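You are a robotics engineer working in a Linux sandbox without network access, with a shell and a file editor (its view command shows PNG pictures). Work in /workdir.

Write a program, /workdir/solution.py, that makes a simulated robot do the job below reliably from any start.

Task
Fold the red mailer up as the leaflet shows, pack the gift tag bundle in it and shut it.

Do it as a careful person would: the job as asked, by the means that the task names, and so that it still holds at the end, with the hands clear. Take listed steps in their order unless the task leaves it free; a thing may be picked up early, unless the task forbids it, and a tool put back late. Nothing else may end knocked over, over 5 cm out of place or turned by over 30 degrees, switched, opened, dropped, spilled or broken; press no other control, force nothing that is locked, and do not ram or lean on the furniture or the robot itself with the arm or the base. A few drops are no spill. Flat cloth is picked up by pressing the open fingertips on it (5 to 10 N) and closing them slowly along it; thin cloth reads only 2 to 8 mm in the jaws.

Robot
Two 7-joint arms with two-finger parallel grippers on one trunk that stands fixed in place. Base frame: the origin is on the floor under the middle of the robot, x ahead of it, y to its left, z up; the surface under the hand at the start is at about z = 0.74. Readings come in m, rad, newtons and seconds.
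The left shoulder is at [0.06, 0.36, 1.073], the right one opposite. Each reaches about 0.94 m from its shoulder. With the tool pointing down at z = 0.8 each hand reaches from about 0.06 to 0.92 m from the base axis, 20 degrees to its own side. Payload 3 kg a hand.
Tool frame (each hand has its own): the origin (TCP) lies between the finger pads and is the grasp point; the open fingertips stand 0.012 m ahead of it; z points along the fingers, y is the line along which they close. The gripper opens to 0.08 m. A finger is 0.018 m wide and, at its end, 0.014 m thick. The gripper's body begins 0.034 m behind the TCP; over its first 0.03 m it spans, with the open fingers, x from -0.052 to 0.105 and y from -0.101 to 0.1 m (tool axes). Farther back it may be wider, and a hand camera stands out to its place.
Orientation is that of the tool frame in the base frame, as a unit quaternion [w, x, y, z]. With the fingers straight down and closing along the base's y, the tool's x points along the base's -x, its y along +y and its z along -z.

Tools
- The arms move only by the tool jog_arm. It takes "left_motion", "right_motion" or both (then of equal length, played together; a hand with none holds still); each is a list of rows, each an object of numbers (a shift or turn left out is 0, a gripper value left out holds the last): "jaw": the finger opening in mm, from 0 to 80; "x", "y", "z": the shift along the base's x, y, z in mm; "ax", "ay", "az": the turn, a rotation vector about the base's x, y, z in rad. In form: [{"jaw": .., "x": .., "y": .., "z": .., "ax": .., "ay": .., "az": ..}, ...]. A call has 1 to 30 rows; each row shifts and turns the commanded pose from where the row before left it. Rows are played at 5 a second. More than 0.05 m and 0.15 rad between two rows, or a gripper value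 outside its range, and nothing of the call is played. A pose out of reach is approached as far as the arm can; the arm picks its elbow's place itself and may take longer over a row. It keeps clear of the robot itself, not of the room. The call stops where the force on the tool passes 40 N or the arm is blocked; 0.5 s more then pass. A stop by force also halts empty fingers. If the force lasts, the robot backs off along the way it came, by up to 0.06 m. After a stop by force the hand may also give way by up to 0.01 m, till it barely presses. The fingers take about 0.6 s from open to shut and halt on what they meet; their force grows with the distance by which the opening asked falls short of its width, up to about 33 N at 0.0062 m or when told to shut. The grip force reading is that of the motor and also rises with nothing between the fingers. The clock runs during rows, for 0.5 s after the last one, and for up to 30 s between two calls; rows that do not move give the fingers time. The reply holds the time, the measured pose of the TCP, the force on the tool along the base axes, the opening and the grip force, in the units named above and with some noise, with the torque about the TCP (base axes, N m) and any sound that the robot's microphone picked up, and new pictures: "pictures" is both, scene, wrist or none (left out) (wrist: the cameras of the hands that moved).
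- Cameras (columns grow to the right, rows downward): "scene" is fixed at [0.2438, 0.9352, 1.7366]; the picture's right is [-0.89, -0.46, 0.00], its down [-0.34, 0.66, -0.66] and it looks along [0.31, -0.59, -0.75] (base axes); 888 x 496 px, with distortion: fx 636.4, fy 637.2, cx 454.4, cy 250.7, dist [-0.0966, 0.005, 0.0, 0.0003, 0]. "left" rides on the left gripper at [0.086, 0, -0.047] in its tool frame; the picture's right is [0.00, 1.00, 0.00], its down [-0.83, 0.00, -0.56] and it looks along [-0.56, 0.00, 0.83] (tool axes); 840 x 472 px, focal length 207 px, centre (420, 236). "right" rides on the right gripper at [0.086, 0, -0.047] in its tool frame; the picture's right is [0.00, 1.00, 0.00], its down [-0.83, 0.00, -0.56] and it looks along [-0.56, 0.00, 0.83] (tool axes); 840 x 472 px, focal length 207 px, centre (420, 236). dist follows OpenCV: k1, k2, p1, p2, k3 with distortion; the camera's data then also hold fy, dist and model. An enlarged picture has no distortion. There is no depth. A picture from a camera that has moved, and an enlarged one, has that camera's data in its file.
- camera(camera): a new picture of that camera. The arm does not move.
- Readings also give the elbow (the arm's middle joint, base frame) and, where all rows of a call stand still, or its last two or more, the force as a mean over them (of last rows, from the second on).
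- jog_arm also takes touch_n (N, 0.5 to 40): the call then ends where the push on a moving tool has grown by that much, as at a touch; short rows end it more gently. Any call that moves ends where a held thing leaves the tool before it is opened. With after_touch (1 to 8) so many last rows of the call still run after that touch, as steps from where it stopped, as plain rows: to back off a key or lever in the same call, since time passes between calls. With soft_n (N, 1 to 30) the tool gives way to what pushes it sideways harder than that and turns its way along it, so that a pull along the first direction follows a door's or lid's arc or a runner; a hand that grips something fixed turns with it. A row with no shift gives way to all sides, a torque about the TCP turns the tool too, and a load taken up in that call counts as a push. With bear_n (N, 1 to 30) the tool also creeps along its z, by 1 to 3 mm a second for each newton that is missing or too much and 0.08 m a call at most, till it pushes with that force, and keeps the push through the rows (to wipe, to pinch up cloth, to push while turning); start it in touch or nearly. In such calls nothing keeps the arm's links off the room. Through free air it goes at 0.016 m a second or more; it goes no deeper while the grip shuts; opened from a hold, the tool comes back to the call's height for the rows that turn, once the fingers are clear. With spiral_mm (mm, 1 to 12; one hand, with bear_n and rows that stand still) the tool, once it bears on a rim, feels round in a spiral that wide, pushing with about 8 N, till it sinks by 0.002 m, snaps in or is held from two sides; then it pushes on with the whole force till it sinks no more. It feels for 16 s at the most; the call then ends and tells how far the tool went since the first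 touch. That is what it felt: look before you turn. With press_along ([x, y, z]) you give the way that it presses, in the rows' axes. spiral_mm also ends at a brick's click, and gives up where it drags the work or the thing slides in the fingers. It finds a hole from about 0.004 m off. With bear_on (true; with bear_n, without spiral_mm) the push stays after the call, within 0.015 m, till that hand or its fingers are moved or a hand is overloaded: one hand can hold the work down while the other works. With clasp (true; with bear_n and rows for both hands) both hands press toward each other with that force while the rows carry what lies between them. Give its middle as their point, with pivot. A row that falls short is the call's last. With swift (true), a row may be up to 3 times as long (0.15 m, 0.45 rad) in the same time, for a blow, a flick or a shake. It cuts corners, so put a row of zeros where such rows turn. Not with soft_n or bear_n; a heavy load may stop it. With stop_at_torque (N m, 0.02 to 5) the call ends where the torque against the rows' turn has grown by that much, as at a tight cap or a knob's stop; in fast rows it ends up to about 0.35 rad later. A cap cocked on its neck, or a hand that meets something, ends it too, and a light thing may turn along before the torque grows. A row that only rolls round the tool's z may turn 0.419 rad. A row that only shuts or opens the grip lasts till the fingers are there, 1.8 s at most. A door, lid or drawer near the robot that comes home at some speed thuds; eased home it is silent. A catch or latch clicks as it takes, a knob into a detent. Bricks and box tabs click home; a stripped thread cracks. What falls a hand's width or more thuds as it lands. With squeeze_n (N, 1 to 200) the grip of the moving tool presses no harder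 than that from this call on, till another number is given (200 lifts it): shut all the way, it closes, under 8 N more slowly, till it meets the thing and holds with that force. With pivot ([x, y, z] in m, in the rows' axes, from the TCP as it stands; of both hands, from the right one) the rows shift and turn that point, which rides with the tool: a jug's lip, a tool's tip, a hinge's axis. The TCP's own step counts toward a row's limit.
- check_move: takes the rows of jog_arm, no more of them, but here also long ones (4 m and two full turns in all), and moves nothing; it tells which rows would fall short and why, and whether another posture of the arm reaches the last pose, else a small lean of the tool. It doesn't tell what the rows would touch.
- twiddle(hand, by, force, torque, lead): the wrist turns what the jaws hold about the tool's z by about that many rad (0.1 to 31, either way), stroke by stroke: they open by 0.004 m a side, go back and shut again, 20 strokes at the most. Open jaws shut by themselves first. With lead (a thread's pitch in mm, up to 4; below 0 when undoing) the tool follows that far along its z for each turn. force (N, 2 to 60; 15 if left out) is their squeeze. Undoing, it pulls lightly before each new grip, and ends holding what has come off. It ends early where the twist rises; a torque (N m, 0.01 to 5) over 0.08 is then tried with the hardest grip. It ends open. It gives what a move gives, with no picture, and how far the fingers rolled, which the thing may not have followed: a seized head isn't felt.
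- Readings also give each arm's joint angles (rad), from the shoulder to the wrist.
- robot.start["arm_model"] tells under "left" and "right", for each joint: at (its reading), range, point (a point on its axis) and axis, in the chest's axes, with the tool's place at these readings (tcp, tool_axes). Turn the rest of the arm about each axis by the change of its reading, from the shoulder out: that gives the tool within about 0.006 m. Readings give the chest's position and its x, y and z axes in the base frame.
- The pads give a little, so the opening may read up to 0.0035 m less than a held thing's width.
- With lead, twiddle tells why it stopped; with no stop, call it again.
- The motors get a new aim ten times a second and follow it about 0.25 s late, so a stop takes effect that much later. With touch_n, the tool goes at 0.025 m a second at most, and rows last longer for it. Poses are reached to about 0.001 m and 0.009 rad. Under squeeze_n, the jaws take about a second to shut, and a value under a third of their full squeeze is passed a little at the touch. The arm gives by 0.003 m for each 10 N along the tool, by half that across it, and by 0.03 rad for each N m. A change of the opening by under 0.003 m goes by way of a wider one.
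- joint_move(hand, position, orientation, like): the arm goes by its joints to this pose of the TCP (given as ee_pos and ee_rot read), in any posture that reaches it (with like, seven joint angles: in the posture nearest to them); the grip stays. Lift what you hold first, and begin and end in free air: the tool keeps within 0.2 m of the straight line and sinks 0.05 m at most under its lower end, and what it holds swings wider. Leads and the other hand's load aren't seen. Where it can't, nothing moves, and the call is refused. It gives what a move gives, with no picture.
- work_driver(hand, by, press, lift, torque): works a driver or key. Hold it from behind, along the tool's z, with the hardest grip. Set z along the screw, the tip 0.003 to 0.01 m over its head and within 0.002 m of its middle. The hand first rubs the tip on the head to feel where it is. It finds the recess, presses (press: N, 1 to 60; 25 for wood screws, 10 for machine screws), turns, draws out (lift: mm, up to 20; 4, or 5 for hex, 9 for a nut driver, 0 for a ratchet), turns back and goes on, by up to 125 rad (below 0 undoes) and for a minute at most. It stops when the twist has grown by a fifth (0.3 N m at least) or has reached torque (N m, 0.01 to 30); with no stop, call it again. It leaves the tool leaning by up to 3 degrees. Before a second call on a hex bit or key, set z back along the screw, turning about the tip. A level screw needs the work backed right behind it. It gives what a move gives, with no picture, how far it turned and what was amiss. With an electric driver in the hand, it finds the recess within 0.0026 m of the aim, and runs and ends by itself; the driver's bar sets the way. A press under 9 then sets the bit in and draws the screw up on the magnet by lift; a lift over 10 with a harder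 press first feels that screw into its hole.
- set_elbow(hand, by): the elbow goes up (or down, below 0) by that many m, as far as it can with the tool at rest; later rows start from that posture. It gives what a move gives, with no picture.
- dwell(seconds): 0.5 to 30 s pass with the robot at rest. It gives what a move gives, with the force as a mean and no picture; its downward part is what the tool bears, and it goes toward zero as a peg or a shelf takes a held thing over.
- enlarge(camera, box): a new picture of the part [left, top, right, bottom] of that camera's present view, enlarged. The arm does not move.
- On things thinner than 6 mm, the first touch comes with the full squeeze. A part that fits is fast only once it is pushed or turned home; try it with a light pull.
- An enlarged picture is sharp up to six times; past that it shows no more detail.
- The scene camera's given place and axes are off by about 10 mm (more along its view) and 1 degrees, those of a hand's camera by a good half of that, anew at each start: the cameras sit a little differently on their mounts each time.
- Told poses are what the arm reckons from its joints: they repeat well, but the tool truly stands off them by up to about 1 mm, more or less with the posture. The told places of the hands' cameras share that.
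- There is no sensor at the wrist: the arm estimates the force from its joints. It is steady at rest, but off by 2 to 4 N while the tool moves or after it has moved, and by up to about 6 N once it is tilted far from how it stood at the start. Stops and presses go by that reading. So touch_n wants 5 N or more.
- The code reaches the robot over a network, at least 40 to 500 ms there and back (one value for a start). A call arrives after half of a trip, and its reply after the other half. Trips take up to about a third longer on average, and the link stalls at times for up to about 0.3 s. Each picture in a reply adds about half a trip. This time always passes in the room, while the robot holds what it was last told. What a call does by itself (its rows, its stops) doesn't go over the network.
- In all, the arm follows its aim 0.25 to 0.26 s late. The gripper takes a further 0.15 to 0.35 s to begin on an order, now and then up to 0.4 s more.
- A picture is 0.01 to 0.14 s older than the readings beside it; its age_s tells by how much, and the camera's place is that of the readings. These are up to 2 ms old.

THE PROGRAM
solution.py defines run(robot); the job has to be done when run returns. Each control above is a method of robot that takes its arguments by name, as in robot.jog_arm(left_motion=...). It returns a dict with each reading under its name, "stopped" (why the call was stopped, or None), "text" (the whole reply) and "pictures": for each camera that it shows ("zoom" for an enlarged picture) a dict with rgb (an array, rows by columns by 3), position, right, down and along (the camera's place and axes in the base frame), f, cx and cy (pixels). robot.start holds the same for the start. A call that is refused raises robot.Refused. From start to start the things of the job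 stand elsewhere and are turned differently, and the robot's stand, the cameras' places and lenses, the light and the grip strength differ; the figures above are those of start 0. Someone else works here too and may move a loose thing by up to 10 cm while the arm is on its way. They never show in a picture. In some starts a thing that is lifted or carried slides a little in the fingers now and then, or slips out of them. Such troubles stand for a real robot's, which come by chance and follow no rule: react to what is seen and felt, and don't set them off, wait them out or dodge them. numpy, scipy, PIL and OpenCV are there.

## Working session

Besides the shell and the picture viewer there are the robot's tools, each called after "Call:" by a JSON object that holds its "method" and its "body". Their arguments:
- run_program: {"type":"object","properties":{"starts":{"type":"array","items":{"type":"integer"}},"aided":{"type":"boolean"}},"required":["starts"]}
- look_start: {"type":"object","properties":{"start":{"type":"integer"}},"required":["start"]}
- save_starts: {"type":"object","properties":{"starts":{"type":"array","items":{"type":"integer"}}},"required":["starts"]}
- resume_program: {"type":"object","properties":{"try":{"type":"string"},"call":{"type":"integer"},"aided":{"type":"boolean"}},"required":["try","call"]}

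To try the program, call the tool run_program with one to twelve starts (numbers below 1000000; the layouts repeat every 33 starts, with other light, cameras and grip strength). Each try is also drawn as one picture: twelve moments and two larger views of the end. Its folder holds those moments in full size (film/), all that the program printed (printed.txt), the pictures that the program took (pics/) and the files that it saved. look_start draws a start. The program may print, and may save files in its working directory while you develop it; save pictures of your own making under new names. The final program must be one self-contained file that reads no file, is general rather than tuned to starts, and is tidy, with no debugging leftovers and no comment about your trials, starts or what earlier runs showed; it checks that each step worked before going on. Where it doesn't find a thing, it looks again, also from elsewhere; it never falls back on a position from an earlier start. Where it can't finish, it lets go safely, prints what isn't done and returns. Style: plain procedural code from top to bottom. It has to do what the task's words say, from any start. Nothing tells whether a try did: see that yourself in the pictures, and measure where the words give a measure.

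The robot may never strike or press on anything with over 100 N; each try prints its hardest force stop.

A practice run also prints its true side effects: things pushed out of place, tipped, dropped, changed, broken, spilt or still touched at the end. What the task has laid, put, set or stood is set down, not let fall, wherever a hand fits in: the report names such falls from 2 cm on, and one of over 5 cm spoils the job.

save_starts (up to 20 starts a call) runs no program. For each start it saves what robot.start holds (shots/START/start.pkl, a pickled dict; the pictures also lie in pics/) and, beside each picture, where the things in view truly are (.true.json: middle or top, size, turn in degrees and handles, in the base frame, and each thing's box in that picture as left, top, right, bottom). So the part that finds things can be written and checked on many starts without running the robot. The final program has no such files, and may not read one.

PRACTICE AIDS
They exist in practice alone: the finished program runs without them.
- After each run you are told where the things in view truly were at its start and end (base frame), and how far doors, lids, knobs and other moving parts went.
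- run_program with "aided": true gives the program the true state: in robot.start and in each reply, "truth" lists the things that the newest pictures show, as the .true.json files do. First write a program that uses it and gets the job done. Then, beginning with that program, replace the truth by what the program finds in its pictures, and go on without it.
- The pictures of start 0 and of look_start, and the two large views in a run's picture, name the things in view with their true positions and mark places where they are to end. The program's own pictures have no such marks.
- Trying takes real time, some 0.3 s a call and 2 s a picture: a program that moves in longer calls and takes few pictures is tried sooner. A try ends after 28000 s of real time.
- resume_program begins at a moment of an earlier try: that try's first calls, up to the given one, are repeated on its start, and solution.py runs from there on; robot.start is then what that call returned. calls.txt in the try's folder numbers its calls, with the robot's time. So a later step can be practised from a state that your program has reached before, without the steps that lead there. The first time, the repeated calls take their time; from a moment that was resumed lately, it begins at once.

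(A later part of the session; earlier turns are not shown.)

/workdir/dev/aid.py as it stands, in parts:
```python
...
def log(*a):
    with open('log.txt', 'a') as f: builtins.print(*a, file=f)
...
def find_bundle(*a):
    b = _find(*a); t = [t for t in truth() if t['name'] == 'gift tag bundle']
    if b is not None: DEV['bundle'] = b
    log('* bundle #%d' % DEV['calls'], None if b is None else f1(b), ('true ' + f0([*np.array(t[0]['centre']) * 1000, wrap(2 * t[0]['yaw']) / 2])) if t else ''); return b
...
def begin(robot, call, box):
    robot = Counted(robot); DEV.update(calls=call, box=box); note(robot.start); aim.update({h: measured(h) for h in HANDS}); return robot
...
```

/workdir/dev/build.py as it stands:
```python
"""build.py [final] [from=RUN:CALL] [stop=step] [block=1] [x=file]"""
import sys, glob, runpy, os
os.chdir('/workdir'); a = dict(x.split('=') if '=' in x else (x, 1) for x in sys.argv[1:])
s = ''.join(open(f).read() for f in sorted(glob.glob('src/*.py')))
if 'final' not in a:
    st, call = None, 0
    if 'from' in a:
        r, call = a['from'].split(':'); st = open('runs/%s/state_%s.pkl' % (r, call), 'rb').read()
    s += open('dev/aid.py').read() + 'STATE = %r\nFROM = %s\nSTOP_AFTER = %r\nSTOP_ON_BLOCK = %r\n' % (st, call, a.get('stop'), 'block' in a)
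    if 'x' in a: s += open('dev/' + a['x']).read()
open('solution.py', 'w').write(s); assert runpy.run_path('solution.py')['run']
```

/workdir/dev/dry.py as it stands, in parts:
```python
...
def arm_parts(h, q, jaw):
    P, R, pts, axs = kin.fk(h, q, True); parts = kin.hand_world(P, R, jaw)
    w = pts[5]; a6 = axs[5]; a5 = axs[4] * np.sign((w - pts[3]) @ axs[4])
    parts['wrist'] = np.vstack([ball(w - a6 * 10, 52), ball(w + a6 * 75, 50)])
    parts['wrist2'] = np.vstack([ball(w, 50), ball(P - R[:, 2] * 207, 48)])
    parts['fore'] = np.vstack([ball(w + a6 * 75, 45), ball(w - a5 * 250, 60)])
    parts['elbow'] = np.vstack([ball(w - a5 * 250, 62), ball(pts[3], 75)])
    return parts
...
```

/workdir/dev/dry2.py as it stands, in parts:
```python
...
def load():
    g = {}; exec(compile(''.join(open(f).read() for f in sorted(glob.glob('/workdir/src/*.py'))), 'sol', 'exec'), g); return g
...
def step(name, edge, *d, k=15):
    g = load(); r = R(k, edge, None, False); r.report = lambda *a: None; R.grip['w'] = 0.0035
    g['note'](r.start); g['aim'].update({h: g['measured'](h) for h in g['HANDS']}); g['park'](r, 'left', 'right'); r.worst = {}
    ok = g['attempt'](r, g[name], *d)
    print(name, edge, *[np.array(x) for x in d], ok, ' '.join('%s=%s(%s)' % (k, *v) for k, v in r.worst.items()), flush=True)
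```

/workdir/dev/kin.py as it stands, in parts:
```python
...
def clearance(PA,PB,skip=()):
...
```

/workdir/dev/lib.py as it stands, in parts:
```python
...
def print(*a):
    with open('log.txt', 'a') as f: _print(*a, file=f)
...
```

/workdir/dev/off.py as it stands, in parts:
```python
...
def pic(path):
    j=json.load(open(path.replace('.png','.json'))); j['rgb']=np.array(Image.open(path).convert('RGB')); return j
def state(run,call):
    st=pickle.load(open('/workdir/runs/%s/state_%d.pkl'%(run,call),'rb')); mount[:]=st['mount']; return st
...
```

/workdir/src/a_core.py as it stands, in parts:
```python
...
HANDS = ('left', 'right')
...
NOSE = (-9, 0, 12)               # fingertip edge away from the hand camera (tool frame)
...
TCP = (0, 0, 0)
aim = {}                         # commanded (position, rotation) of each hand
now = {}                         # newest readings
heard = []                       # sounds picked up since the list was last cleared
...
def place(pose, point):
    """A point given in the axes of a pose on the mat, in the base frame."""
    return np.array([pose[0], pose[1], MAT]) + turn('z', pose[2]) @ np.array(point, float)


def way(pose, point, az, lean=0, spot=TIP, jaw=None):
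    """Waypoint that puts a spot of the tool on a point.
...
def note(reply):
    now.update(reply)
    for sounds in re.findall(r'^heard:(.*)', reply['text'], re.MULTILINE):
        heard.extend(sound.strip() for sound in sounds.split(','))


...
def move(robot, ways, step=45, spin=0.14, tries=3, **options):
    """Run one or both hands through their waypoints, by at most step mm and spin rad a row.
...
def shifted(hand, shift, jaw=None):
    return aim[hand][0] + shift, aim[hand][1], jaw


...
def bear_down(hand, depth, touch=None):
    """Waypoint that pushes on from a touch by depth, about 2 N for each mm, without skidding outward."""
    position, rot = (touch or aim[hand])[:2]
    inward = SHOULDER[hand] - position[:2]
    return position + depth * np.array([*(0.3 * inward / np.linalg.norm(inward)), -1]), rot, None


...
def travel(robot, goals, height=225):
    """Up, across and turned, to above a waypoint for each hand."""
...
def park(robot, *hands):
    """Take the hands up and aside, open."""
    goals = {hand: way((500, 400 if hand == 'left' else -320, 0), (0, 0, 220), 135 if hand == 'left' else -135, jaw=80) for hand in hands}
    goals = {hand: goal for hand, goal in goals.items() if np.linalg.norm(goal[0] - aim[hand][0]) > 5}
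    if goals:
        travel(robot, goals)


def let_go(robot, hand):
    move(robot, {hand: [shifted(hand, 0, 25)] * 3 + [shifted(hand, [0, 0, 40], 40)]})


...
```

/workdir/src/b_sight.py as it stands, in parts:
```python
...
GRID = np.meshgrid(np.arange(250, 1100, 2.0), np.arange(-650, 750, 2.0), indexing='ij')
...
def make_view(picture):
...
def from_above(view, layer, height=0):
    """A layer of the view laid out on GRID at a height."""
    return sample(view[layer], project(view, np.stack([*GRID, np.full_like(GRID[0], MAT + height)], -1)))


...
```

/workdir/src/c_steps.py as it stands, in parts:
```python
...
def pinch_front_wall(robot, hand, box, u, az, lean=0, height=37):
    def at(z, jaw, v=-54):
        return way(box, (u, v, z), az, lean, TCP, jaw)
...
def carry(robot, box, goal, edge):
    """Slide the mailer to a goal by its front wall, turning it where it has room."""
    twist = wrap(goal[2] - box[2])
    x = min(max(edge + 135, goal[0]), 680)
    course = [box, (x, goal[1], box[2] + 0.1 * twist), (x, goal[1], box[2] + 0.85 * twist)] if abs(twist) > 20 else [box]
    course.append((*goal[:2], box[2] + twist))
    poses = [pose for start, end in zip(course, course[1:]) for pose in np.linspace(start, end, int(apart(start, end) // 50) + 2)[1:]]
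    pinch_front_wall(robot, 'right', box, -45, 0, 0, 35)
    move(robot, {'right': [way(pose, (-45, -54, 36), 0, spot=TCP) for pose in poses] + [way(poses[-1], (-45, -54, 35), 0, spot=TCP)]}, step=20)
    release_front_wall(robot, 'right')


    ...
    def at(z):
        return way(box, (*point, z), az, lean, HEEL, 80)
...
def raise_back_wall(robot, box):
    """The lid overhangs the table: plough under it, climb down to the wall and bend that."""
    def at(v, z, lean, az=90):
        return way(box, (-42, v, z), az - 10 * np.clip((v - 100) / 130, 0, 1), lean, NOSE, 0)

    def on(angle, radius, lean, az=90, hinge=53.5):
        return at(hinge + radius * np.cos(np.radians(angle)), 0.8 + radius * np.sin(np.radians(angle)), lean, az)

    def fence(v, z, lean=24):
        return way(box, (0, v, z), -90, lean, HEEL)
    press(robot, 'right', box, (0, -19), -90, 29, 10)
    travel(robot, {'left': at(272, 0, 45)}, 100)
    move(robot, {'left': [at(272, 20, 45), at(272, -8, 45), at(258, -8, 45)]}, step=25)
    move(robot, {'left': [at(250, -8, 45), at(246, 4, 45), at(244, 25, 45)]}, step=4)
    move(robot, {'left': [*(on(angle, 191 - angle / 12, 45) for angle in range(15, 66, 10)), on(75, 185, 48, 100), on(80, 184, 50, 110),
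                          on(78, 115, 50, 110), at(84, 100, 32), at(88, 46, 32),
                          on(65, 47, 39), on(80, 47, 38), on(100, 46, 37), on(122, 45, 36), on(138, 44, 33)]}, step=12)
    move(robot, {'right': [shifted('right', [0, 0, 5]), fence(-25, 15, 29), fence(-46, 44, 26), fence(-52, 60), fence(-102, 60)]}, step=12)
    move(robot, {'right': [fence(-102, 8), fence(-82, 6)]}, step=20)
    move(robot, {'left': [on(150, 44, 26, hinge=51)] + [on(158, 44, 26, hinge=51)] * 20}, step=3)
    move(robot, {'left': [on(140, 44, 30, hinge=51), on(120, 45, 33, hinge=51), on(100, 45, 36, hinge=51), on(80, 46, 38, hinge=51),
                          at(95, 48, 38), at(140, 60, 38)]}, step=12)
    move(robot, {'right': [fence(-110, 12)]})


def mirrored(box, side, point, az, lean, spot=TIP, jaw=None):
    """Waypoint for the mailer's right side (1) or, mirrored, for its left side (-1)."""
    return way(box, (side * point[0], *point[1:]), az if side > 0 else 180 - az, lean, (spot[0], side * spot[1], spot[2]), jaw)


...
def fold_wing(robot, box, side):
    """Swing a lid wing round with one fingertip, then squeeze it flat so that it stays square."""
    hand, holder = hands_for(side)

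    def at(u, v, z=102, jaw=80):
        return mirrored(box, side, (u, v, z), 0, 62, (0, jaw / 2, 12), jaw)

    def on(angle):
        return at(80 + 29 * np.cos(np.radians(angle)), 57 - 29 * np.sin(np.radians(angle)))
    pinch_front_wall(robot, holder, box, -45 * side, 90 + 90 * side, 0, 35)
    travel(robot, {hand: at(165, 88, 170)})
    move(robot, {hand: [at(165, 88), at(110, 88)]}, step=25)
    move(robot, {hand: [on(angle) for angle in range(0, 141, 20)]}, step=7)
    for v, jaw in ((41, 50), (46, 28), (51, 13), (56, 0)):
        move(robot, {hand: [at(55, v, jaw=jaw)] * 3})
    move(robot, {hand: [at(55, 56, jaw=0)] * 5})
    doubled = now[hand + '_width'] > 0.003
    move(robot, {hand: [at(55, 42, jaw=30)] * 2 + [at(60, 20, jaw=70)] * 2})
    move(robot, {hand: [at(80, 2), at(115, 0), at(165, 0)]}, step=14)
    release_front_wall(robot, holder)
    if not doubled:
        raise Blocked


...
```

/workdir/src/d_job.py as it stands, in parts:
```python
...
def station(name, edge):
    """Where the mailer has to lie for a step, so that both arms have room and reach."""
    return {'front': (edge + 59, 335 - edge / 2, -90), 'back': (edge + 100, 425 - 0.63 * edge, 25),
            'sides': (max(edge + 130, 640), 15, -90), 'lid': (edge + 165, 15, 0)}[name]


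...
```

```bash
cd /workdir; python - <<'E'
p='src/c_steps.py'; s=open(p).read()
s=s.replace('''    def at(v, z, lean, az=90):
        return way(box, (-42, v, z), az - 10 * np.clip((v - 100) / 130, 0, 1), lean, NOSE, 0)

    def on(angle, radius, lean, az=90, hinge=53.5):
        return at(hinge + radius * np.cos(np.radians(angle)), 0.8 + radius * np.sin(np.radians(angle)), lean, az)
''','''    def at(v, z, lean):
        return way(box, (-42, v, z), 90 - 10 * np.clip((v - 100) / 130, 0, 1), lean, NOSE, 0)

    def on(angle, radius, lean, hinge=53.5):
        return at(hinge + radius * np.cos(np.radians(angle)), 0.8 + radius * np.sin(np.radians(angle)), lean)
''')
s=s.replace('''on(75, 185, 48, 100), on(80, 184, 50, 110),
                          on(78, 115, 50, 110), at(84, 100, 32), at(88, 46, 32),
''','''on(80, 184, 47),
                          on(78, 115, 47), at(84, 100, 32), at(88, 46, 32),
''')
s=s.replace("hinge=51)","51)").replace("hinge=53.5):","hinge=53.5):")
s=s.replace('''    x = min(max(edge + 135, goal[0]), 680)
    course = [box, (x, goal[1], box[2] + 0.1 * twist), (x, goal[1], box[2] + 0.85 * twist)] if abs(twist) > 20 else [box]''','''    room = min(max(edge + 135, goal[0]), 680), min(goal[1], 180)
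    course = [box, (*room, box[2] + 0.1 * twist), (*room, box[2] + 0.85 * twist)] if abs(twist) > 20 else [box]''')
s=s.replace("pinch_front_wall(robot, 'right', box, -45, 0, 0, 35)","pinch_front_wall(robot, 'right', box, -33, 0, 0, 35)")
s=s.replace("[way(pose, (-45, -54, 36), 0, spot=TCP) for pose in poses] + [way(poses[-1], (-45, -54, 35), 0, spot=TCP)]","[way(pose, (-33, -54, 36), 0, spot=TCP) for pose in poses] + [way(poses[-1], (-33, -54, 35), 0, spot=TCP)]")
s=s.replace("pinch_front_wall(robot, holder, box, -45 * side, 90 + 90 * side, 0, 35)","pinch_front_wall(robot, holder, box, -33 * side, 90 + 90 * side, 0, 35)")
open(p,'w').write(s)
p='src/d_job.py'; s=open(p).read()
s=s.replace("'back': (edge + 100, 425 - 0.63 * edge, 25),","'back': (edge + 100, np.interp(edge, (350, 450, 550), (295, 145, 80)), 24),")
open(p,'w').write(s)
E
cat > /tmp/t.py <<'E'
import sys; sys.path.insert(0,'/workdir/dev'); import dry2, dry, kin, numpy as np
g=dry2.load()
def cl(box,side,hl,hu=-59,haz=0,waz=-90,wv=-12,q3=None):
    hand,holder=g['hands_for'](side)
    H=g['way'](box,(hu*side,-54,37),90+90*side+haz*side,hl,g['TCP'],0); qh=kin.ik(holder,H[0],H[1]); out=[]
    for (u,z,az,lean) in ((66,70,-55,22),(55,61,-75,14),(50,54,waz,5),(48,34,waz,5),(53.6,8,waz,0)):
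        W=g['mirrored'](box,side,(u,wv,z),az,lean,(0,30,12),46); q=kin.ik(hand,W[0],W[1])
        d,p=kin.clearance(dry.arm_parts(hand,q[0],46),dry.arm_parts(holder,qh[0],0)); out.append('%d %s/%s'%(d,*p))
    print(box,side,hl,hu,haz,'|',' '.join(out),'| hm %.2f wm %.2f'%(qh[2],q[2]),np.round(qh[0],2).tolist())
for box in [(600,15,-90),(640,15,-90),(662,15,-90),(680,15,-90),(662,60,-90),(662,-40,-90),(662,15,-80),(662,15,-100)]:
    for side in (-1,1): cl(box,side,33)
E
python /tmp/t.py;  python - <<'E'
import sys; sys.path.insert(0,'/workdir/dev'); import dry2
for e,box in [(347,(447,295,24)),(347,(440,275,28)),(397,(497,224,24))]: dry2.step('raise_back_wall',e,box)
dry2.step('carry',347,(406,161,-90),(447,295,24),347); dry2.step('carry',347,(452,287,25),(640,15,-90),347)
E
```

```text
(600, 15, -90) -1 33 -59 0 | 52 body/block 28 body/block 16 body/block 12 body/block 18 body/block | hm 0.93 wm 1.01 [0.44, 0.59, 0.1, 2.1, 1.28, 0.46, -2.23]
(600, 15, -90) 1 33 -59 0 | 52 body/block 28 body/block 16 body/block 12 body/block 18 body/block | hm 0.89 wm 1.05 [0.39, 0.57, 0.1, 2.15, 1.27, 0.48, -2.28]
(640, 15, -90) -1 33 -59 0 | 52 body/block 28 body/block 16 body/block 12 body/block 18 body/block | hm 1.04 wm 1.00 [0.4, 0.65, 0.1, 1.99, 1.15, 0.49, -2.14]
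(640, 15, -90) 1 33 -59 0 | 52 body/block 28 body/block 16 body/block 12 body/block 18 body/block | hm 1.00 wm 0.97 [0.35, 0.63, 0.1, 2.03, 1.15, 0.51, -2.18]
(662, 15, -90) -1 33 -59 0 | 52 body/block 28 body/block 16 body/block 12 body/block 18 body/block | hm 1.04 wm 0.96 [0.38, 0.69, 0.1, 1.93, 1.09, 0.51, -2.09]
(662, 15, -90) 1 33 -59 0 | 52 body/block 28 body/block 16 body/block 12 body/block 18 body/block | hm 1.06 wm 0.93 [0.33, 0.67, 0.1, 1.97, 1.09, 0.53, -2.13]
(680, 15, -90) -1 33 -59 0 | 52 body/block 28 body/block 16 body/block 12 body/block 18 body/block | hm 1.00 wm 0.92 [0.36, 0.72, 0.1, 1.87, 1.03, 0.53, -2.05]
(680, 15, -90) 1 33 -59 0 | 52 body/block 28 body/block 16 body/block 12 body/block 18 body/block | hm 1.03 wm 0.89 [0.32, 0.7, 0.1, 1.91, 1.04, 0.55, -2.09]
(662, 60, -90) -1 33 -59 0 | 52 body/block 28 body/block 16 body/block 12 body/block 18 body/block | hm 0.99 wm 1.00 [0.45, 0.73, 0.1, 1.85, 1.07, 0.49, -2.0]
(662, 60, -90) 1 33 -59 0 | 52 body/block 28 body/block 16 body/block 12 body/block 18 body/block | hm 1.02 wm 0.88 [0.25, 0.64, 0.1, 2.02, 1.08, 0.55, -2.2]
(662, -40, -90) -1 33 -59 0 | 52 body/block 28 body/block 16 body/block 12 body/block 18 body/block | hm 1.04 wm 0.90 [0.29, 0.65, 0.1, 2.0, 1.08, 0.54, -2.17]
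(662, -40, -90) 1 33 -59 0 | 52 body/block 28 body/block 16 body/block 12 body/block 18 body/block | hm 1.01 wm 0.98 [0.42, 0.71, 0.1, 1.89, 1.08, 0.5, -2.04]
(662, 15, -80) -1 33 -59 0 | 52 body/block 28 body/block 16 body/block 12 body/block 18 body/block | hm 1.01 wm 0.98 [0.33, 0.72, 0.1, 1.86, 0.92, 0.64, -2.12]
(662, 15, -80) 1 33 -59 0 | 52 body/block 28 body/block 16 body/block 12 body/block 18 body/block | hm 0.99 wm 0.90 [0.38, 0.65, 0.11, 2.01, 1.27, 0.41, -2.11]
(662, 15, -100) -1 33 -59 0 | 52 body/block 28 body/block 16 body/block 12 body/block 18 body/block | hm 0.97 wm 0.93 [0.43, 0.68, 0.11, 1.96, 1.26, 0.39, -2.06]
(662, 15, -100) 1 33 -59 0 | 52 body/block 28 body/block 16 body/block 12 body/block 18 body/block | hm 1.03 wm 0.96 [0.28, 0.7, 0.1, 1.9, 0.92, 0.65, -2.16]
raise_back_wall 347 [447 295  24] True arms=15(block/block) table=1(r cam/table) joint=0.06(l j4) reach=0()
raise_back_wall 347 [440 275  28] True arms=15(block/block) table=1(l body/stand) joint=-0.03(l j4) reach=0()
raise_back_wall 397 [497 224  24] True arms=15(block/block) table=1(r cam/table) joint=0.12(l j4) reach=0()
carry 347 [406 161 -90] [447 295  24] 347 True arms=0(body/grip) table=63(r body/table) joint=0.46(r j4) reach=0()
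carry 347 [452 287  25] [640  15 -90] 347 True arms=8(body/grip) table=63(r body/table) joint=0.49(r j4) reach=0()
```

```bash
cd /workdir; python - <<'E'
import sys; sys.path.insert(0,'dev'); import dry2, kin, numpy as np
g=dry2.load()
for h,y,az in (('left',520,135),('right',-320,-135)):
    w=g['way']((500,y,0),(0,0,220),az); print(h,np.round(kin.ik(h,w[0],w[1])[0],2).tolist())
E
cat > dev/x6.py <<'E'
def run(robot):
    box = (647.7, 15.5, -86.8); robot = begin(robot, 172, box); side = -1; hand = 'left'
    box = (*place(box, (2 * side, 0, 0))[:2], box[2])
    def astride(z, jaw): return mirrored(box, side, (83.6, -12, z), -90, 0, jaw=jaw)
    aim['left'] = astride(15, 0)[:2]
    move(robot, {hand: [astride(8, 0), bear_down(hand, 5, astride(8, 0))]}, step=3, squeeze_n=8)
    for _ in range(6):
        if heard.count('click') >= 2 or now[hand + '_wrist_force'][2] > 30: break
        move(robot, {hand: [(*bear_down(hand, 3)[:2], 9)] * 2}, squeeze_n=200)
        move(robot, {hand: [shifted(hand, 0, 0)] * 2}, squeeze_n=8)
    move(robot, {hand: [astride(8, 60)] * 4 + [astride(100, 60)]})
    let_go(robot, 'right'); park(robot, *HANDS)
    for h, q in (('left', (-0.35, 0.3, 0.1, 2.3, 0, 0.55, 0.5)), ('right', (0, 0.25, 0.1, 2.35, 0, 0.55, -0.7))):
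        log('* before', h, now[h + '_joint angles'], now['t'], now[h + '_ee_pos'])
        note(robot.joint_move(hand=h, position=now[h + '_ee_pos'], orientation=now[h + '_ee_rot'], like=q))
        log('* after', h, now[h + '_joint angles'], now['t'], now[h + '_ee_pos'], now['stopped'], now['text'][:200])
E
python dev/build.py x=x6.py
```

```text
left [-0.45, -0.09, 0.1, 2.46, 0.01, 0.78, -1.14]
right [-0.01, -0.17, 0.1, 2.54, 0.02, 0.77, -0.71]
```

Call:
{"method": "resume_program", "body": {"try": "055_start8", "call": 172, "aided": true}}

```text
start 8: the program ran to its end; ended at 410 s after 9 calls; force stops 0; side effects: none; picture: runs/056_start8/film.png
truly, at the start (base frame, m): red mailer middle [0.62, -0.023, 0.741], turned -125.0 degrees; gift tag bundle middle [0.721, -0.182, 0.753], turned 35.0 degrees; red mailer inside top [0.623, -0.025, 0.742], turned -125.0 degrees; red mailer left front ear middle [0.617, 0.109, 0.741], turned to -0.0 degrees (shut 90.0, open 0.0); red mailer left inner wall middle [0.714, 0.113, 0.741], turned to -0.0 degrees (shut 90.0, open 0.0); red mailer left wall top middle [0.698, 0.091, 0.741], turned to -0.0 degrees (shut 90.0, open 0.0); red mailer left outer wall middle [0.683, 0.069, 0.741], turned to -0.0 degrees (shut 90.0, open 0.0); red mailer front wall middle [0.555, 0.022, 0.741], turned to -0.0 degrees (shut 90.0, open 0.0); red mailer left back ear middle [0.744, 0.021, 0.741], turned to 0.0 degrees (shut 90.0, open 0.0); reindeer hind leg middle [0.702, -0.653, 0.754], turned -90.0 degrees; reindeer foreleg middle [0.702, -0.711, 0.754], turned -90.0 degrees; reindeer foreleg middle [0.702, -0.597, 0.754], turned -90.0 degrees; ribbed rest middle [0.702, -0.625, 0.746], turned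 0.0 degrees; red mailer back wall middle [0.684, -0.067, 0.741], turned to -0.0 degrees (shut 90.0, open 0.0); reindeer hind leg middle [0.702, -0.539, 0.754], turned -90.0 degrees
truly, at the end (base frame, m): red mailer middle [0.649, 0.019, 0.741], turned -87.0 degrees; gift tag bundle middle [0.552, -0.27, 0.751], turned -1.0 degrees; red mailer inside top [0.653, 0.019, 0.742], turned -87.0 degrees; red mailer right inner wall middle [0.658, -0.146, 0.742], turned to -0.0 degrees (shut 90.0, open 0.0); red mailer right wall top middle [0.656, -0.119, 0.741], turned to 0.0 degrees (shut 90.0, open 0.0); red mailer right front ear middle [0.623, -0.07, 0.764], turned to 80.7 degrees (shut 90.0, open 0.0); red mailer right lid wing middle [0.715, -0.074, 0.845], turned to -1.1 degrees (shut 90.0, open 0.0); red mailer right outer wall middle [0.655, -0.092, 0.741], turned to 0.5 degrees (shut 90.0, open 0.0); red mailer left lid wing middle [0.704, 0.118, 0.845], turned to -0.0 degrees (shut 90.0, open 0.0); reindeer hind leg middle [0.702, -0.539, 0.754], turned -90.0 degrees; red mailer right back ear middle [0.687, -0.069, 0.766], turned to 74.5 degrees (shut 90.0, open 0.0); red mailer left wall top middle [0.644, 0.102, 0.791], turned to 96.4 degrees (shut 90.0, open 0.0); red mailer left front ear middle [0.614, 0.101, 0.764], turned to 89.5 degrees (shut 90.0, open 0.0); red mailer left outer wall middle [0.644, 0.105, 0.766], turned to 89.5 degrees (shut 90.0, open 0.0); red mailer left inner wall middle [0.645, 0.1, 0.766], turned to 84.0 degrees (shut 90.0, open 0.0); red mailer left back ear middle [0.677, 0.104, 0.766], turned to 89.4 degrees (shut 90.0, open 0.0)
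truly, parts that move: red mailer left front ear turns from 90 (shut) to 0 (open) degrees: -0 at the start, -70.7 to 163.8 on the way, 89.5 at the end; red mailer left inner wall turns from 90 (shut) to 0 (open) degrees: -0 at the start, -0 to 108.3 on the way, 84 at the end; red mailer left wall top turns from 90 (shut) to 0 (open) degrees: -0 at the start, -0 to 102.3 on the way, 96.4 at the end; red mailer left outer wall turns from 90 (shut) to 0 (open) degrees: -0 at the start, -0 to 90.4 on the way, 89.5 at the end; red mailer front wall turns from 90 (shut) to 0 (open) degrees: -0 at the start, -0.2 to 160.9 on the way, 89.8 at the end; red mailer left back ear turns from 90 (shut) to 0 (open) degrees: 0 at the start, -27.5 to 150.6 on the way, 89.4 at the end; red mailer back wall turns from 90 (shut) to 0 (open) degrees: -0 at the start, -0.1 to 152.6 on the way, 85.6 at the end; red mailer right front ear turns from 90 (shut) to 0 (open) degrees: -0 at the start, -69.3 to 159.2 on the way, 80.7 at the end
```

```bash
cd /workdir; sed -E 's/(tf|rlwi|llwi|r[fb]e)=-?[0-9]+ ?//g' runs/056_start8/log.txt | cut -c1-260
```

```text
  run:5 #173 t=397 L[-85.6 -11.0 14.2] f[-6 -4 24] w6.3 R[53.3 -52.8 27.0] f[3 1 2] w1.8 | bwa=86 fwa=90 lbe=90 lfe=90 liwa=108 lowa=90 lwat=72 [-1 2 1] y-0 t0
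  run:8 #174 t=398 L[-85.6 -12.3 5.1] f[-1 0 11] R[52.3 -53.2 26.9] f[2 -0 2] w1.8 | bwa=86 fwa=90 lbe=89 lfe=90 liwa=82 lowa=89 lwat=97 [-2 1 1] y-0 t0
*  > heard: click, click
  run:9 #175 t=400 L[-86.2 -12.1 5.1] f[-2 1 12] w6.3 R[52.7 -52.9 27.0] f[3 -0 2] w1.8 | bwa=86 fwa=90 lbe=89 lfe=90 liwa=84 lowa=90 lwat=96 [-2 1 1] y-0 t0
  run:10 #176 t=402 L[-85.6 -12.0 100.6] f[-1 2 1] R[52.1 -53.1 26.6] f[1 -1 2] w1.8 | fwa=90 l=1 lbe=89 lfe=90 liwa=84 lowa=90 lwat=96 [-3 1 1] y-0 t0
* before left [0.461, -0.199, -0.557, 2.541, -0.143, 0.771, -0.77] 407.7 [0.5005, 0.3991, 0.9725]
* after left [0.459, -0.197, -0.553, 2.541, -0.147, 0.775, -0.764] 408.5 [0.5006, 0.3994, 0.9723] None t: 408.5
left_ee_pos: [0.5006, 0.3994, 0.9723]
left_ee_rot: [0.0, 0.382, 0.924, 0.0]
left_wrist_force: [2.1, -0.7, 2.0]
left_wrist_torque: [-0.06, 0.31, 0.01]
left_width: 0.0801
left_grip_force: 0.0
l
* before right [0.648, -0.199, -0.562, 2.545, -0.145, 0.768, -0.592] 408.5 [0.5005, -0.3194, 0.9715]
* after right [0.155, -0.168, -0.065, 2.545, -0.009, 0.761, -0.693] 410.1 [0.5006, -0.3189, 0.9714] None t: 410.1
left_ee_pos: [0.5005, 0.3996, 0.9722]
left_ee_rot: [0.001, 0.382, 0.924, 0.0]
left_wrist_force: [1.0, 1.0, 2.1]
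left_wrist_torque: [-0.06, 0.09, 0.01]
left_width: 0.0801
left_grip_force: 0.0
```

```bash
cd /workdir; cat > dev/x6.py <<'E'
def run(robot):
    box = (647.7, 15.5, -86.8); robot = begin(robot, 172, box); side = -1; hand = 'left'
    box = (*place(box, (2 * side, 0, 0))[:2], box[2])
    def astride(z, jaw): return mirrored(box, side, (83.6, -12, z), -90, 0, jaw=jaw)
    aim['left'] = astride(15, 0)[:2]
    move(robot, {hand: [astride(8, 0)]}, step=3)
    move(robot, {hand: [astride(8, 9)] * 2})
    for _ in range(6):
        if heard.count('click') >= 2 or now[hand + '_wrist_force'][2] > 30: break
        move(robot, {hand: [(*bear_down(hand, 3)[:2], 9)] * 2}, squeeze_n=200)
        move(robot, {hand: [shifted(hand, 0, 0)] * 2}, squeeze_n=8)
    move(robot, {hand: [astride(8, 60)] * 4 + [astride(100, 60)]}, squeeze_n=200)
    let_go(robot, 'right')
    def J(tag): log('*', tag, *(np.round(now[h + '_joint angles'], 2).tolist() for h in HANDS), now['t'], now['stopped'])
    near = {'left': way((450, 400, 0), (0, 0, 220), 135, jaw=80), 'right': way((450, -320, 0), (0, 0, 220), -135, jaw=80)}
    far = {'left': way((610, 520, 0), (0, 0, 220), 135, jaw=80), 'right': way((630, -330, 0), (0, 0, 220), -135, jaw=80)}
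    J('a'); travel(robot, far); J('far'); travel(robot, near); J('near'); travel(robot, far); J('far')
    for h in HANDS: note(robot.set_elbow(hand=h, by=0.2)); J('elbow ' + h)
    log(now['text'][-300:])
    for h, q in (('left', (-0.37, 0.2, 0.1, 2.2, 0, 0.8, -1.05)), ('right', (0, 0.2, 0.1, 2.2, 0, 0.8, -0.7))):
        note(robot.joint_move(hand=h, position=now[h + '_ee_pos'], orientation=now[h + '_ee_rot'], like=q)); J('jm ' + h)
    for k in range(3):
        travel(robot, {'right': way(box, (59, -54, 100), 0, 33, TCP), 'left': way(box, (-59, -54, 100), 180, 33, TCP)}); J('work'); travel(robot, far); J('far')
E
python dev/build.py x=x6.py
```

```text
(no output)
```

Call:
{"method": "resume_program", "body": {"try": "055_start8", "call": 172, "aided": true}}

```text
start 8: the program ran to its end; ended at 444 s after 22 calls; force stops 0; side effects: none; picture: runs/057_start8/film.png
truly, at the start (base frame, m): red mailer middle [0.62, -0.023, 0.741], turned -125.0 degrees; gift tag bundle middle [0.721, -0.182, 0.753], turned 35.0 degrees; red mailer inside top [0.623, -0.025, 0.742], turned -125.0 degrees; red mailer left front ear middle [0.617, 0.109, 0.741], turned to -0.0 degrees (shut 90.0, open 0.0); red mailer left inner wall middle [0.714, 0.113, 0.741], turned to -0.0 degrees (shut 90.0, open 0.0); red mailer left wall top middle [0.698, 0.091, 0.741], turned to -0.0 degrees (shut 90.0, open 0.0); red mailer left outer wall middle [0.683, 0.069, 0.741], turned to -0.0 degrees (shut 90.0, open 0.0); red mailer front wall middle [0.555, 0.022, 0.741], turned to -0.0 degrees (shut 90.0, open 0.0); red mailer left back ear middle [0.744, 0.021, 0.741], turned to 0.0 degrees (shut 90.0, open 0.0); reindeer hind leg middle [0.702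, -0.653, 0.754], turned -90.0 degrees; reindeer foreleg middle [0.702, -0.711, 0.754], turned -90.0 degrees; reindeer foreleg middle [0.702, -0.597, 0.754], turned -90.0 degrees; ribbed rest middle [0.702, -0.625, 0.746], turned 0.0 degrees; red mailer back wall middle [0.684, -0.067, 0.741], turned to -0.0 degrees (shut 90.0, open 0.0); reindeer hind leg middle [0.702, -0.539, 0.754], turned -90.0 degrees
truly, at the end (base frame, m): red mailer middle [0.649, 0.019, 0.741], turned -87.0 degrees; gift tag bundle middle [0.552, -0.27, 0.751], turned -1.0 degrees; red mailer inside top [0.653, 0.019, 0.742], turned -87.0 degrees; red mailer right inner wall middle [0.658, -0.146, 0.742], turned to -0.0 degrees (shut 90.0, open 0.0); red mailer right lid wing middle [0.715, -0.074, 0.845], turned to -1.1 degrees (shut 90.0, open 0.0); reindeer hind leg middle [0.702, -0.539, 0.754], turned -90.0 degrees; red mailer right wall top middle [0.656, -0.119, 0.742], turned to 0.0 degrees (shut 90.0, open 0.0); red mailer right outer wall middle [0.655, -0.092, 0.741], turned to 0.6 degrees (shut 90.0, open 0.0); red mailer right front ear middle [0.623, -0.07, 0.764], turned to 80.6 degrees (shut 90.0, open 0.0); red mailer right back ear middle [0.687, -0.069, 0.766], turned to 74.5 degrees (shut 90.0, open 0.0); lamp post middle [0.617, 0.805, 0.778], turned -90.0 degrees; reindeer foreleg middle [0.702, -0.597, 0.754], turned -90.0 degrees; red mailer tuck flap middle [0.713, 0.022, 0.917], turned to 1.0 degrees (shut 90.0, open 0.0); brush tree middle [0.797, 0.775, 0.78], turned -90.0 degrees; ribbed rest middle [0.702, -0.625, 0.746], turned 0.0 degrees; red mailer lid middle [0.709, 0.022, 0.843], turned to 1.1 degrees (shut 90.0, open 0.0)
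truly, parts that move: red mailer left front ear turns from 90 (shut) to 0 (open) degrees: -0 at the start, -0 to 89.6 on the way, 89.5 at the end; red mailer left inner wall turns from 90 (shut) to 0 (open) degrees: -0 at the start, -0 to 108.3 on the way, 89.6 at the end; red mailer left wall top turns from 90 (shut) to 0 (open) degrees: -0 at the start, -0 to 90.9 on the way, 90.9 at the end; red mailer left outer wall turns from 90 (shut) to 0 (open) degrees: -0 at the start, -0 to 90.1 on the way, 89.5 at the end; red mailer front wall turns from 90 (shut) to 0 (open) degrees: -0 at the start, -0 to 89.9 on the way, 89.9 at the end; red mailer left back ear turns from 90 (shut) to 0 (open) degrees: 0 at the start, 0 to 0 on the way, 0 at the end; red mailer back wall turns from 90 (shut) to 0 (open) degrees: -0 at the start, -0 to 85.7 on the way, 85.7 at the end; red mailer right front ear turns from 90 (shut) to 0 (open) degrees: 80.7 at the start, 80.6 to 80.7 on the way, 80.6 at the end
```

```bash
cd /workdir; sed -E 's/(tf|rlwi|llwi|r[fb]e)=-?[0-9]+ ?//g' runs/057_start8/log.txt | cut -c1-260
```

```text
  run:5 #173 t=397 L[-85.7 -11.1 14.3] f[-6 -3 14] w6.3 R[53.4 -52.8 26.9] f[3 1 1] w1.8 | bwa=86 fwa=90 l=1 lfe=90 liwa=108 lowa=90 lwat=72 [-1 2 1] y-0 t0
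  run:6 #174 t=399 L[-86.5 -11.4 14.2] f[-1 1 2] R[52.0 -53.3 26.5] f[2 -0 2] w1.8 | bwa=86 fwa=90 l=1 lfe=90 liwa=104 lowa=90 lwat=73 [-3 1 1] y-0 t0
  run:9 #175 t=400 L[-85.4 -11.3 7.0] f[-1 -0 6] R[52.1 -53.3 26.3] f[1 -1 1] w1.8 | bwa=86 fwa=90 l=1 lfe=90 liwa=103 lowa=90 lwat=74 [-3 1 1] y-0 t0
  run:10 #176 t=401 L[-86.5 -11.5 6.9] f[-2 0 7] w6.3 R[52.7 -53.0 26.5] f[3 -0 2] w1.8 | bwa=86 fwa=90 l=1 lfe=90 liwa=108 lowa=90 lwat=72 [-2 1 1] y-0 t0
  run:9 #177 t=402 L[-85.8 -11.4 5.5] f[-1 2 8] R[52.3 -53.3 26.4] f[2 -1 2] w1.8 | bwa=86 fwa=90 l=1 lfe=90 liwa=89 lowa=90 lwat=90 [-2 1 1] y-0 t0
*  > heard: click, click
  run:10 #178 t=404 L[-86.7 -11.7 5.6] f[-3 1 7] w6.3 R[52.4 -53.2 26.5] f[3 -0 2] w1.8 | bwa=86 fwa=90 l=1 lfe=90 liwa=90 lowa=90 lwat=91 [-2 1 1] y-0 t0
  run:11 #179 t=406 L[-85.2 -11.7 100.3] f[-3 -0 1] R[52.0 -52.9 26.3] f[1 -1 1] w1.8 | bwa=86 fwa=90 l=1 lfe=90 liwa=90 lowa=90 lwat=91 [-3 1 1] y-0 t0
* a [0.67, 0.55, -0.26, 1.92, 0.21, 0.7, 0.34] [0.68, 0.6, -0.24, 1.97, 1.2, 0.71, -2.13] 407.8 None
* far [0.19, 0.22, -0.49, 2.08, 0.14, 0.87, -1.16] [0.79, 0.25, -0.76, 2.1, 0.23, 0.87, -0.9] 412.5 None
* near [0.26, -0.34, -0.37, 2.69, -0.18, 0.77, -0.75] [0.77, -0.4, -0.69, 2.68, -0.35, 0.8, -0.42] 415.0 None
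* far [0.19, 0.21, -0.49, 2.1, 0.13, 0.86, -1.15] [0.8, 0.25, -0.77, 2.1, 0.23, 0.87, -0.9] 417.5 None
* elbow left [0.19, 0.21, -0.49, 2.09, 0.13, 0.86, -1.15] [0.8, 0.25, -0.77, 2.1, 0.23, 0.87, -0.9] 418.3 None
* elbow right [0.19, 0.21, -0.49, 2.09, 0.13, 0.86, -1.15] [0.23, 0.18, -0.19, 2.1, 0.05, 0.86, -0.77] 419.9 None
rip_force: 0.1
right_joint angles: [0.234, 0.185, -0.187, 2.103, 0.047, 0.857, -0.77]
right_elbow: [0.198, -0.343, 1.3689]
right hand out of reach, approached as far as the arm can: row 1
chest position: [-0.0001, 0.0001, 1.0729]
chest axes: [[1.0, 0.0, 0.0], [0.0, 1.0, -0.0002], [0.0, 0.0002, 1.0]]
* jm left [-0.28, 0.18, 0.0, 2.1, -0.01, 0.86, -1.06] [0.24, 0.18, -0.19, 2.1, 0.05, 0.86, -0.77] 421.5 None
* jm right [-0.28, 0.18, 0.0, 2.1, -0.01, 0.86, -1.06] [0.11, 0.18, -0.06, 2.1, 0.02, 0.86, -0.75] 423.3 None
* work [-0.0, 0.24, 0.44, 2.15, 0.73, 0.63, -1.68] [0.07, 0.3, 0.39, 2.06, 0.69, 0.7, -1.71] 426.4 None
* far [-0.27, 0.18, -0.02, 2.1, 0.0, 0.86, -1.07] [0.04, 0.18, 0.01, 2.1, -0.0, 0.85, -0.73] 430.1 None
* work [0.0, 0.24, 0.43, 2.16, 0.75, 0.62, -1.7] [0.06, 0.3, 0.4, 2.06, 0.69, 0.7, -1.71] 433.8 None
* far [-0.25, 0.19, -0.03, 2.09, 0.0, 0.86, -1.08] [0.03, 0.18, 0.02, 2.1, 0.0, 0.85, -0.74] 437.5 None
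* work [0.02, 0.24, 0.41, 2.15, 0.74, 0.63, -1.69] [0.05, 0.3, 0.41, 2.06, 0.68, 0.69, -1.7] 440.7 None
* far [-0.24, 0.19, -0.04, 2.09, 0.01, 0.86, -1.08] [0.02, 0.18, 0.03, 2.1, -0.01, 0.86, -0.73] 443.8 None
```

```bash
cd /workdir; grep -B4 "STOPPED" runs/055_start8/log.txt | grep -v STOPPED | sed -E 's/(tf|rlwi|llwi|r[fb]e)=-?[0-9]+ ?//g' | cut -c1-200;  grep -B5 "STOPPED" runs/055_start11/log.txt | grep -v STOPPED | sed -E 's/(tf|rlwi|llwi|r[fb]e)=-?[0-9]+ ?//g' | cut -c1-200 | head -5; grep "bundle" runs/055_start{11,4,25,30,18}/log.txt | grep -v move_bundle: | grep -v draw_ | cut -d: -f2 | cut -c9-70 | paste - - - ; ls runs/055_start2/pics | grep -A1 -E "^248|^287"
```

```text
  pinch_front_wall:4 #193 t=431 R[53.9 -52.5 27.2] f[0 -1 1] | bwa=86 fwa=90 l=1 lfe=89 liwa=96 lowa=89 lwat=77 [-1 1 1] y-1 t0
  pinch_front_wall:5 #194 t=432 R[53.7 -52.2 27.3] f[-1 -1 1] w1.8 | bwa=85 fwa=90 l=1 lbe=84 lfe=88 liwa=58 lowa=51 [-1 2 1] y0 t0
  close_side:6 #195 t=433 R[53.7 -52.3 27.2] f[-1 -1 6] w1.8 | bwa=85 fwa=90 l=1 lbe=84 lfe=88 liwa=58 lowa=51 [-1 2 1] y0 t0
  right_back_wall:7 #197 t=437 R[54.0 -52.4 27.3] f[0 -1 2] w1.8 | bwa=84 fwa=90 l=2 lfe=88 liwa=58 [-1 2 1] y0 t0
--
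  roll_side_wall:8 #216 t=482 L[-79.8 -11.9 48.0] f[-1 1 5] R[52.1 -53.4 26.8] f[1 -2 7] w1.8 | bwa=88 fwa=90 l=2 lbe=86 lfe=88 liwa=56 lowa=49 lwat=62 [-1 1 1] y-1 t0
  roll_side_wall:8 #217 t=483 L[-79.8 -11.5 43.4] f[-8 -5 23] R[52.2 -53.5 26.8] f[0 -1 5] w1.8 | bwa=88 fwa=90 l=2 lbe=85 lfe=88 liwa=-13 lowa=44 lwat=126 [-1 1 1] y-1 t0
  roll_side_wall:11 #218 t=485 L[-76.6 -8.8 42.8] f[-18 -3 25] w38.1 R[57.0 -52.8 26.9] f[7 -2 5] w1.8 | bwa=88 fwa=90 l=2 lbe=120 lfe=124 liwa=-31 lowa=48 lwat=142 [5 3 1] y-1 t0
  roll_side_wall:11 #219 t=486 L[-76.0 -7.3 44.0] f[-4 1 8] R[57.6 -51.6 27.0] f[1 -1 2] w1.8 | bwa=88 fwa=89 l=2 lbe=97 lfe=101 liwa=-1 lowa=46 lwat=115 [6 4 1] y-1 t0
  roll_side_wall:8 #236 t=566 L[-77.3 -9.8 47.6] f[-4 -0 25] R[53.2 -54.3 26.8] f[2 -0 5] w1.9 | bwa=61 fwa=90 lbe=93 lfe=124 liwa=97 lowa=91 lwat=11 [4 -0 1] y0 t0
  roll_side_wall:11 #237 t=567 L[-68.8 -10.2 40.5] f[1 1 16] R[52.8 -54.5 26.8] f[1 -0 6] w1.9 | bwa=61 fwa=90 lbe=91 lfe=90 liwa=104 lowa=90 lwat=13 [3 -0 1] y0 t0
  roll_side_wall:11 #238 t=568 L[-66.6 -9.3 37.6] f[1 -0 26] R[52.8 -54.5 26.8] f[2 -1 5] w1.9 | bwa=61 fwa=90 lbe=91 lfe=90 liwa=106 lowa=91 lwat=12 [3 -0 1] y0 t0
  roll_side_wall:11 #239 t=570 L[-66.2 -9.2 34.4] f[2 -3 34] w33.9 R[52.8 -54.6 26.8] f[1 1 4] w1.9 | bwa=62 fwa=90 lbe=91 lfe=110 liwa=108 lowa=91 lwat=16 [3 -0 1] y0 t0
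  roll_side_wall:11 #240 t=571 L[-64.8 -7.2 38.0] f[1 4 6] R[52.7 -53.8 26.8] f[2 -1 1] w1.8 | bwa=62 fwa=90 lbe=90 lfe=90 liwa=98 lowa=90 lwat=16 [3 1 1] y0 t0
 #11 [629.9 -336.5 25.6] true [628 -337 751 25]	 #13 [631.7 -334.7 25.6] true [628 -337 751 25]	 #27 [454.0 -245.0 0.0] true [453 -247 751 -1]
 #11 [685.4 -27.1 70.3] true [683 -28 752 71]	 #13 [684.9 -25.3 71.6] true [683 -28 752 71]	 #27 [454.0 -247.0 0.0] true [454 -246 750 0]
 #11 [713.4 -108.6 83.7] true [713 -109 751 83]	 #13 [713.2 -107.6 82.9] true [713 -109 751 83]	 #27 [409.0 -245.0 0.0] true [407 -245 750 1]
 #11 [682.9 -211.6 32.5] true [681 -209 751 33]	 #13 [683.7 -208.2 33.1] true [681 -209 751 33]	 #27 [456.0 -245.0 0.0] true [455 -246 751 1]
 #205 [456.0 -245.0 0.0] true [455 -246 751 1]	 #207 [457.1 -246.0 1.9] true [455 -246 751 1]	 #222 [628.7 26.2 -2.0] true [628 26 753 -2]
 #11 [853.6 -63.8 -32.0] true [847 -64 751 -34]	 #19 [733.7 -106.5 -33.7] true [731 -107 751 -34]	 #21 [731.5 -106.7 -33.7] true [731 -107 751 -34]
 #35 [560.0 -245.0 0.0] true [557 -245 751 0]	 #222 [561.0 -245.0 0.0] true [557 -245 751 0]	 #224 [558.0 -245.0 0.0] true [557 -245 751 0]
 #239 [650.6 15.4 -2.7] true [648 17 753 0]		
```

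```bash
cd /workdir; ls runs/055_start2/pics/*.png | xargs -n1 basename | tr '\n' ' ' | cut -c1-900; cat dev/off.py | head -30
```

```text
000_left.png 000_right.png 000_scene.png 003_right.png 006_right.png 008_right.png 011_right.png 013_right.png 024_right.png 026_right.png 044_right.png 046_right.png 070_right.png 092_right.png 122_right.png 139_right.png 152_right.png 174_right.png 186_right.png 203_right.png 220_right.png 258_right.png 288_right.png 292_right.png 294_right.png 302_right.png 304_right.png 307_right.png 316_right.png 318_right.png 321_right.png 329_right.png 332_right.png 335_right.png 350_right.png 353_right.png 373_right.png 393_right.png 404_right.png 426_right.png 428_right.png 
import json, glob, pickle, numpy as np, cv2, sys
from PIL import Image
g={}; exec(''.join(open(f).read() for f in sorted(glob.glob('/workdir/src/*.py'))),g); globals().update(g)
np.set_printoptions(precision=1,suppress=True,linewidth=200)
def pic(path):
    j=json.load(open(path.replace('.png','.json'))); j['rgb']=np.array(Image.open(path).convert('RGB')); return j
def state(run,call):
    st=pickle.load(open('/workdir/runs/%s/state_%d.pkl'%(run,call),'rb')); mount[:]=st['mount']; return st
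def draw(p,view,pose,folds,out,z=3):
    im=p['rgb'][:,:,::-1].copy(); polys=[project(view,c) for c in panel_corners(pose,folds)]; a=np.vstack(polys)
    x0,y0=np.maximum(a.min(0)-25,0).astype(int); x1,y1=(a.max(0)+25).astype(int)
    im=cv2.resize(im[y0:y1,x0:x1],None,fx=z,fy=z,interpolation=cv2.INTER_CUBIC)
    for q in polys: cv2.polylines(im,[np.round(((q-[x0,y0]+.5)*z-.5)*8).astype(np.int32)],True,(0,255,0),1,cv2.LINE_AA,3)
    cv2.imwrite(out,im)
```

```bash
cd /workdir; cat > /tmp/t.py <<'E'
import sys; sys.path.insert(0,'/workdir/dev')
from off import *
st=state('055_start2',244); tiles=[]
for n in (294,335):
    p=pic('/workdir/runs/055_start2/pics/%03d_right.png'%n); v=make_view(p); edge=st['edge']
    yellow=from_above(v,'yellow'); on=(GRID[0]>edge+30)&(GRID[0]<edge+420)&(abs(GRID[1])<450)&(from_above(v,'red')==0)
    print(n,np.percentile(yellow[on],[5,20,35,50,80]).round(2).tolist(), yellow[103,201], find_bundle(v,edge,(458,-246),40))
    tiles.append(p['rgb'][:300,120:720,::-1])
cv2.imwrite('/tmp/m.png',np.hstack(tiles))
E
python /tmp/t.py
```

```text
294 [-0.05, -0.05, -0.04, -0.04, 0.06] 0.15388395 None
335 [-0.05, -0.05, -0.04, -0.04, 0.06] 0.15943548 [ 459. -247.    0.]
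```

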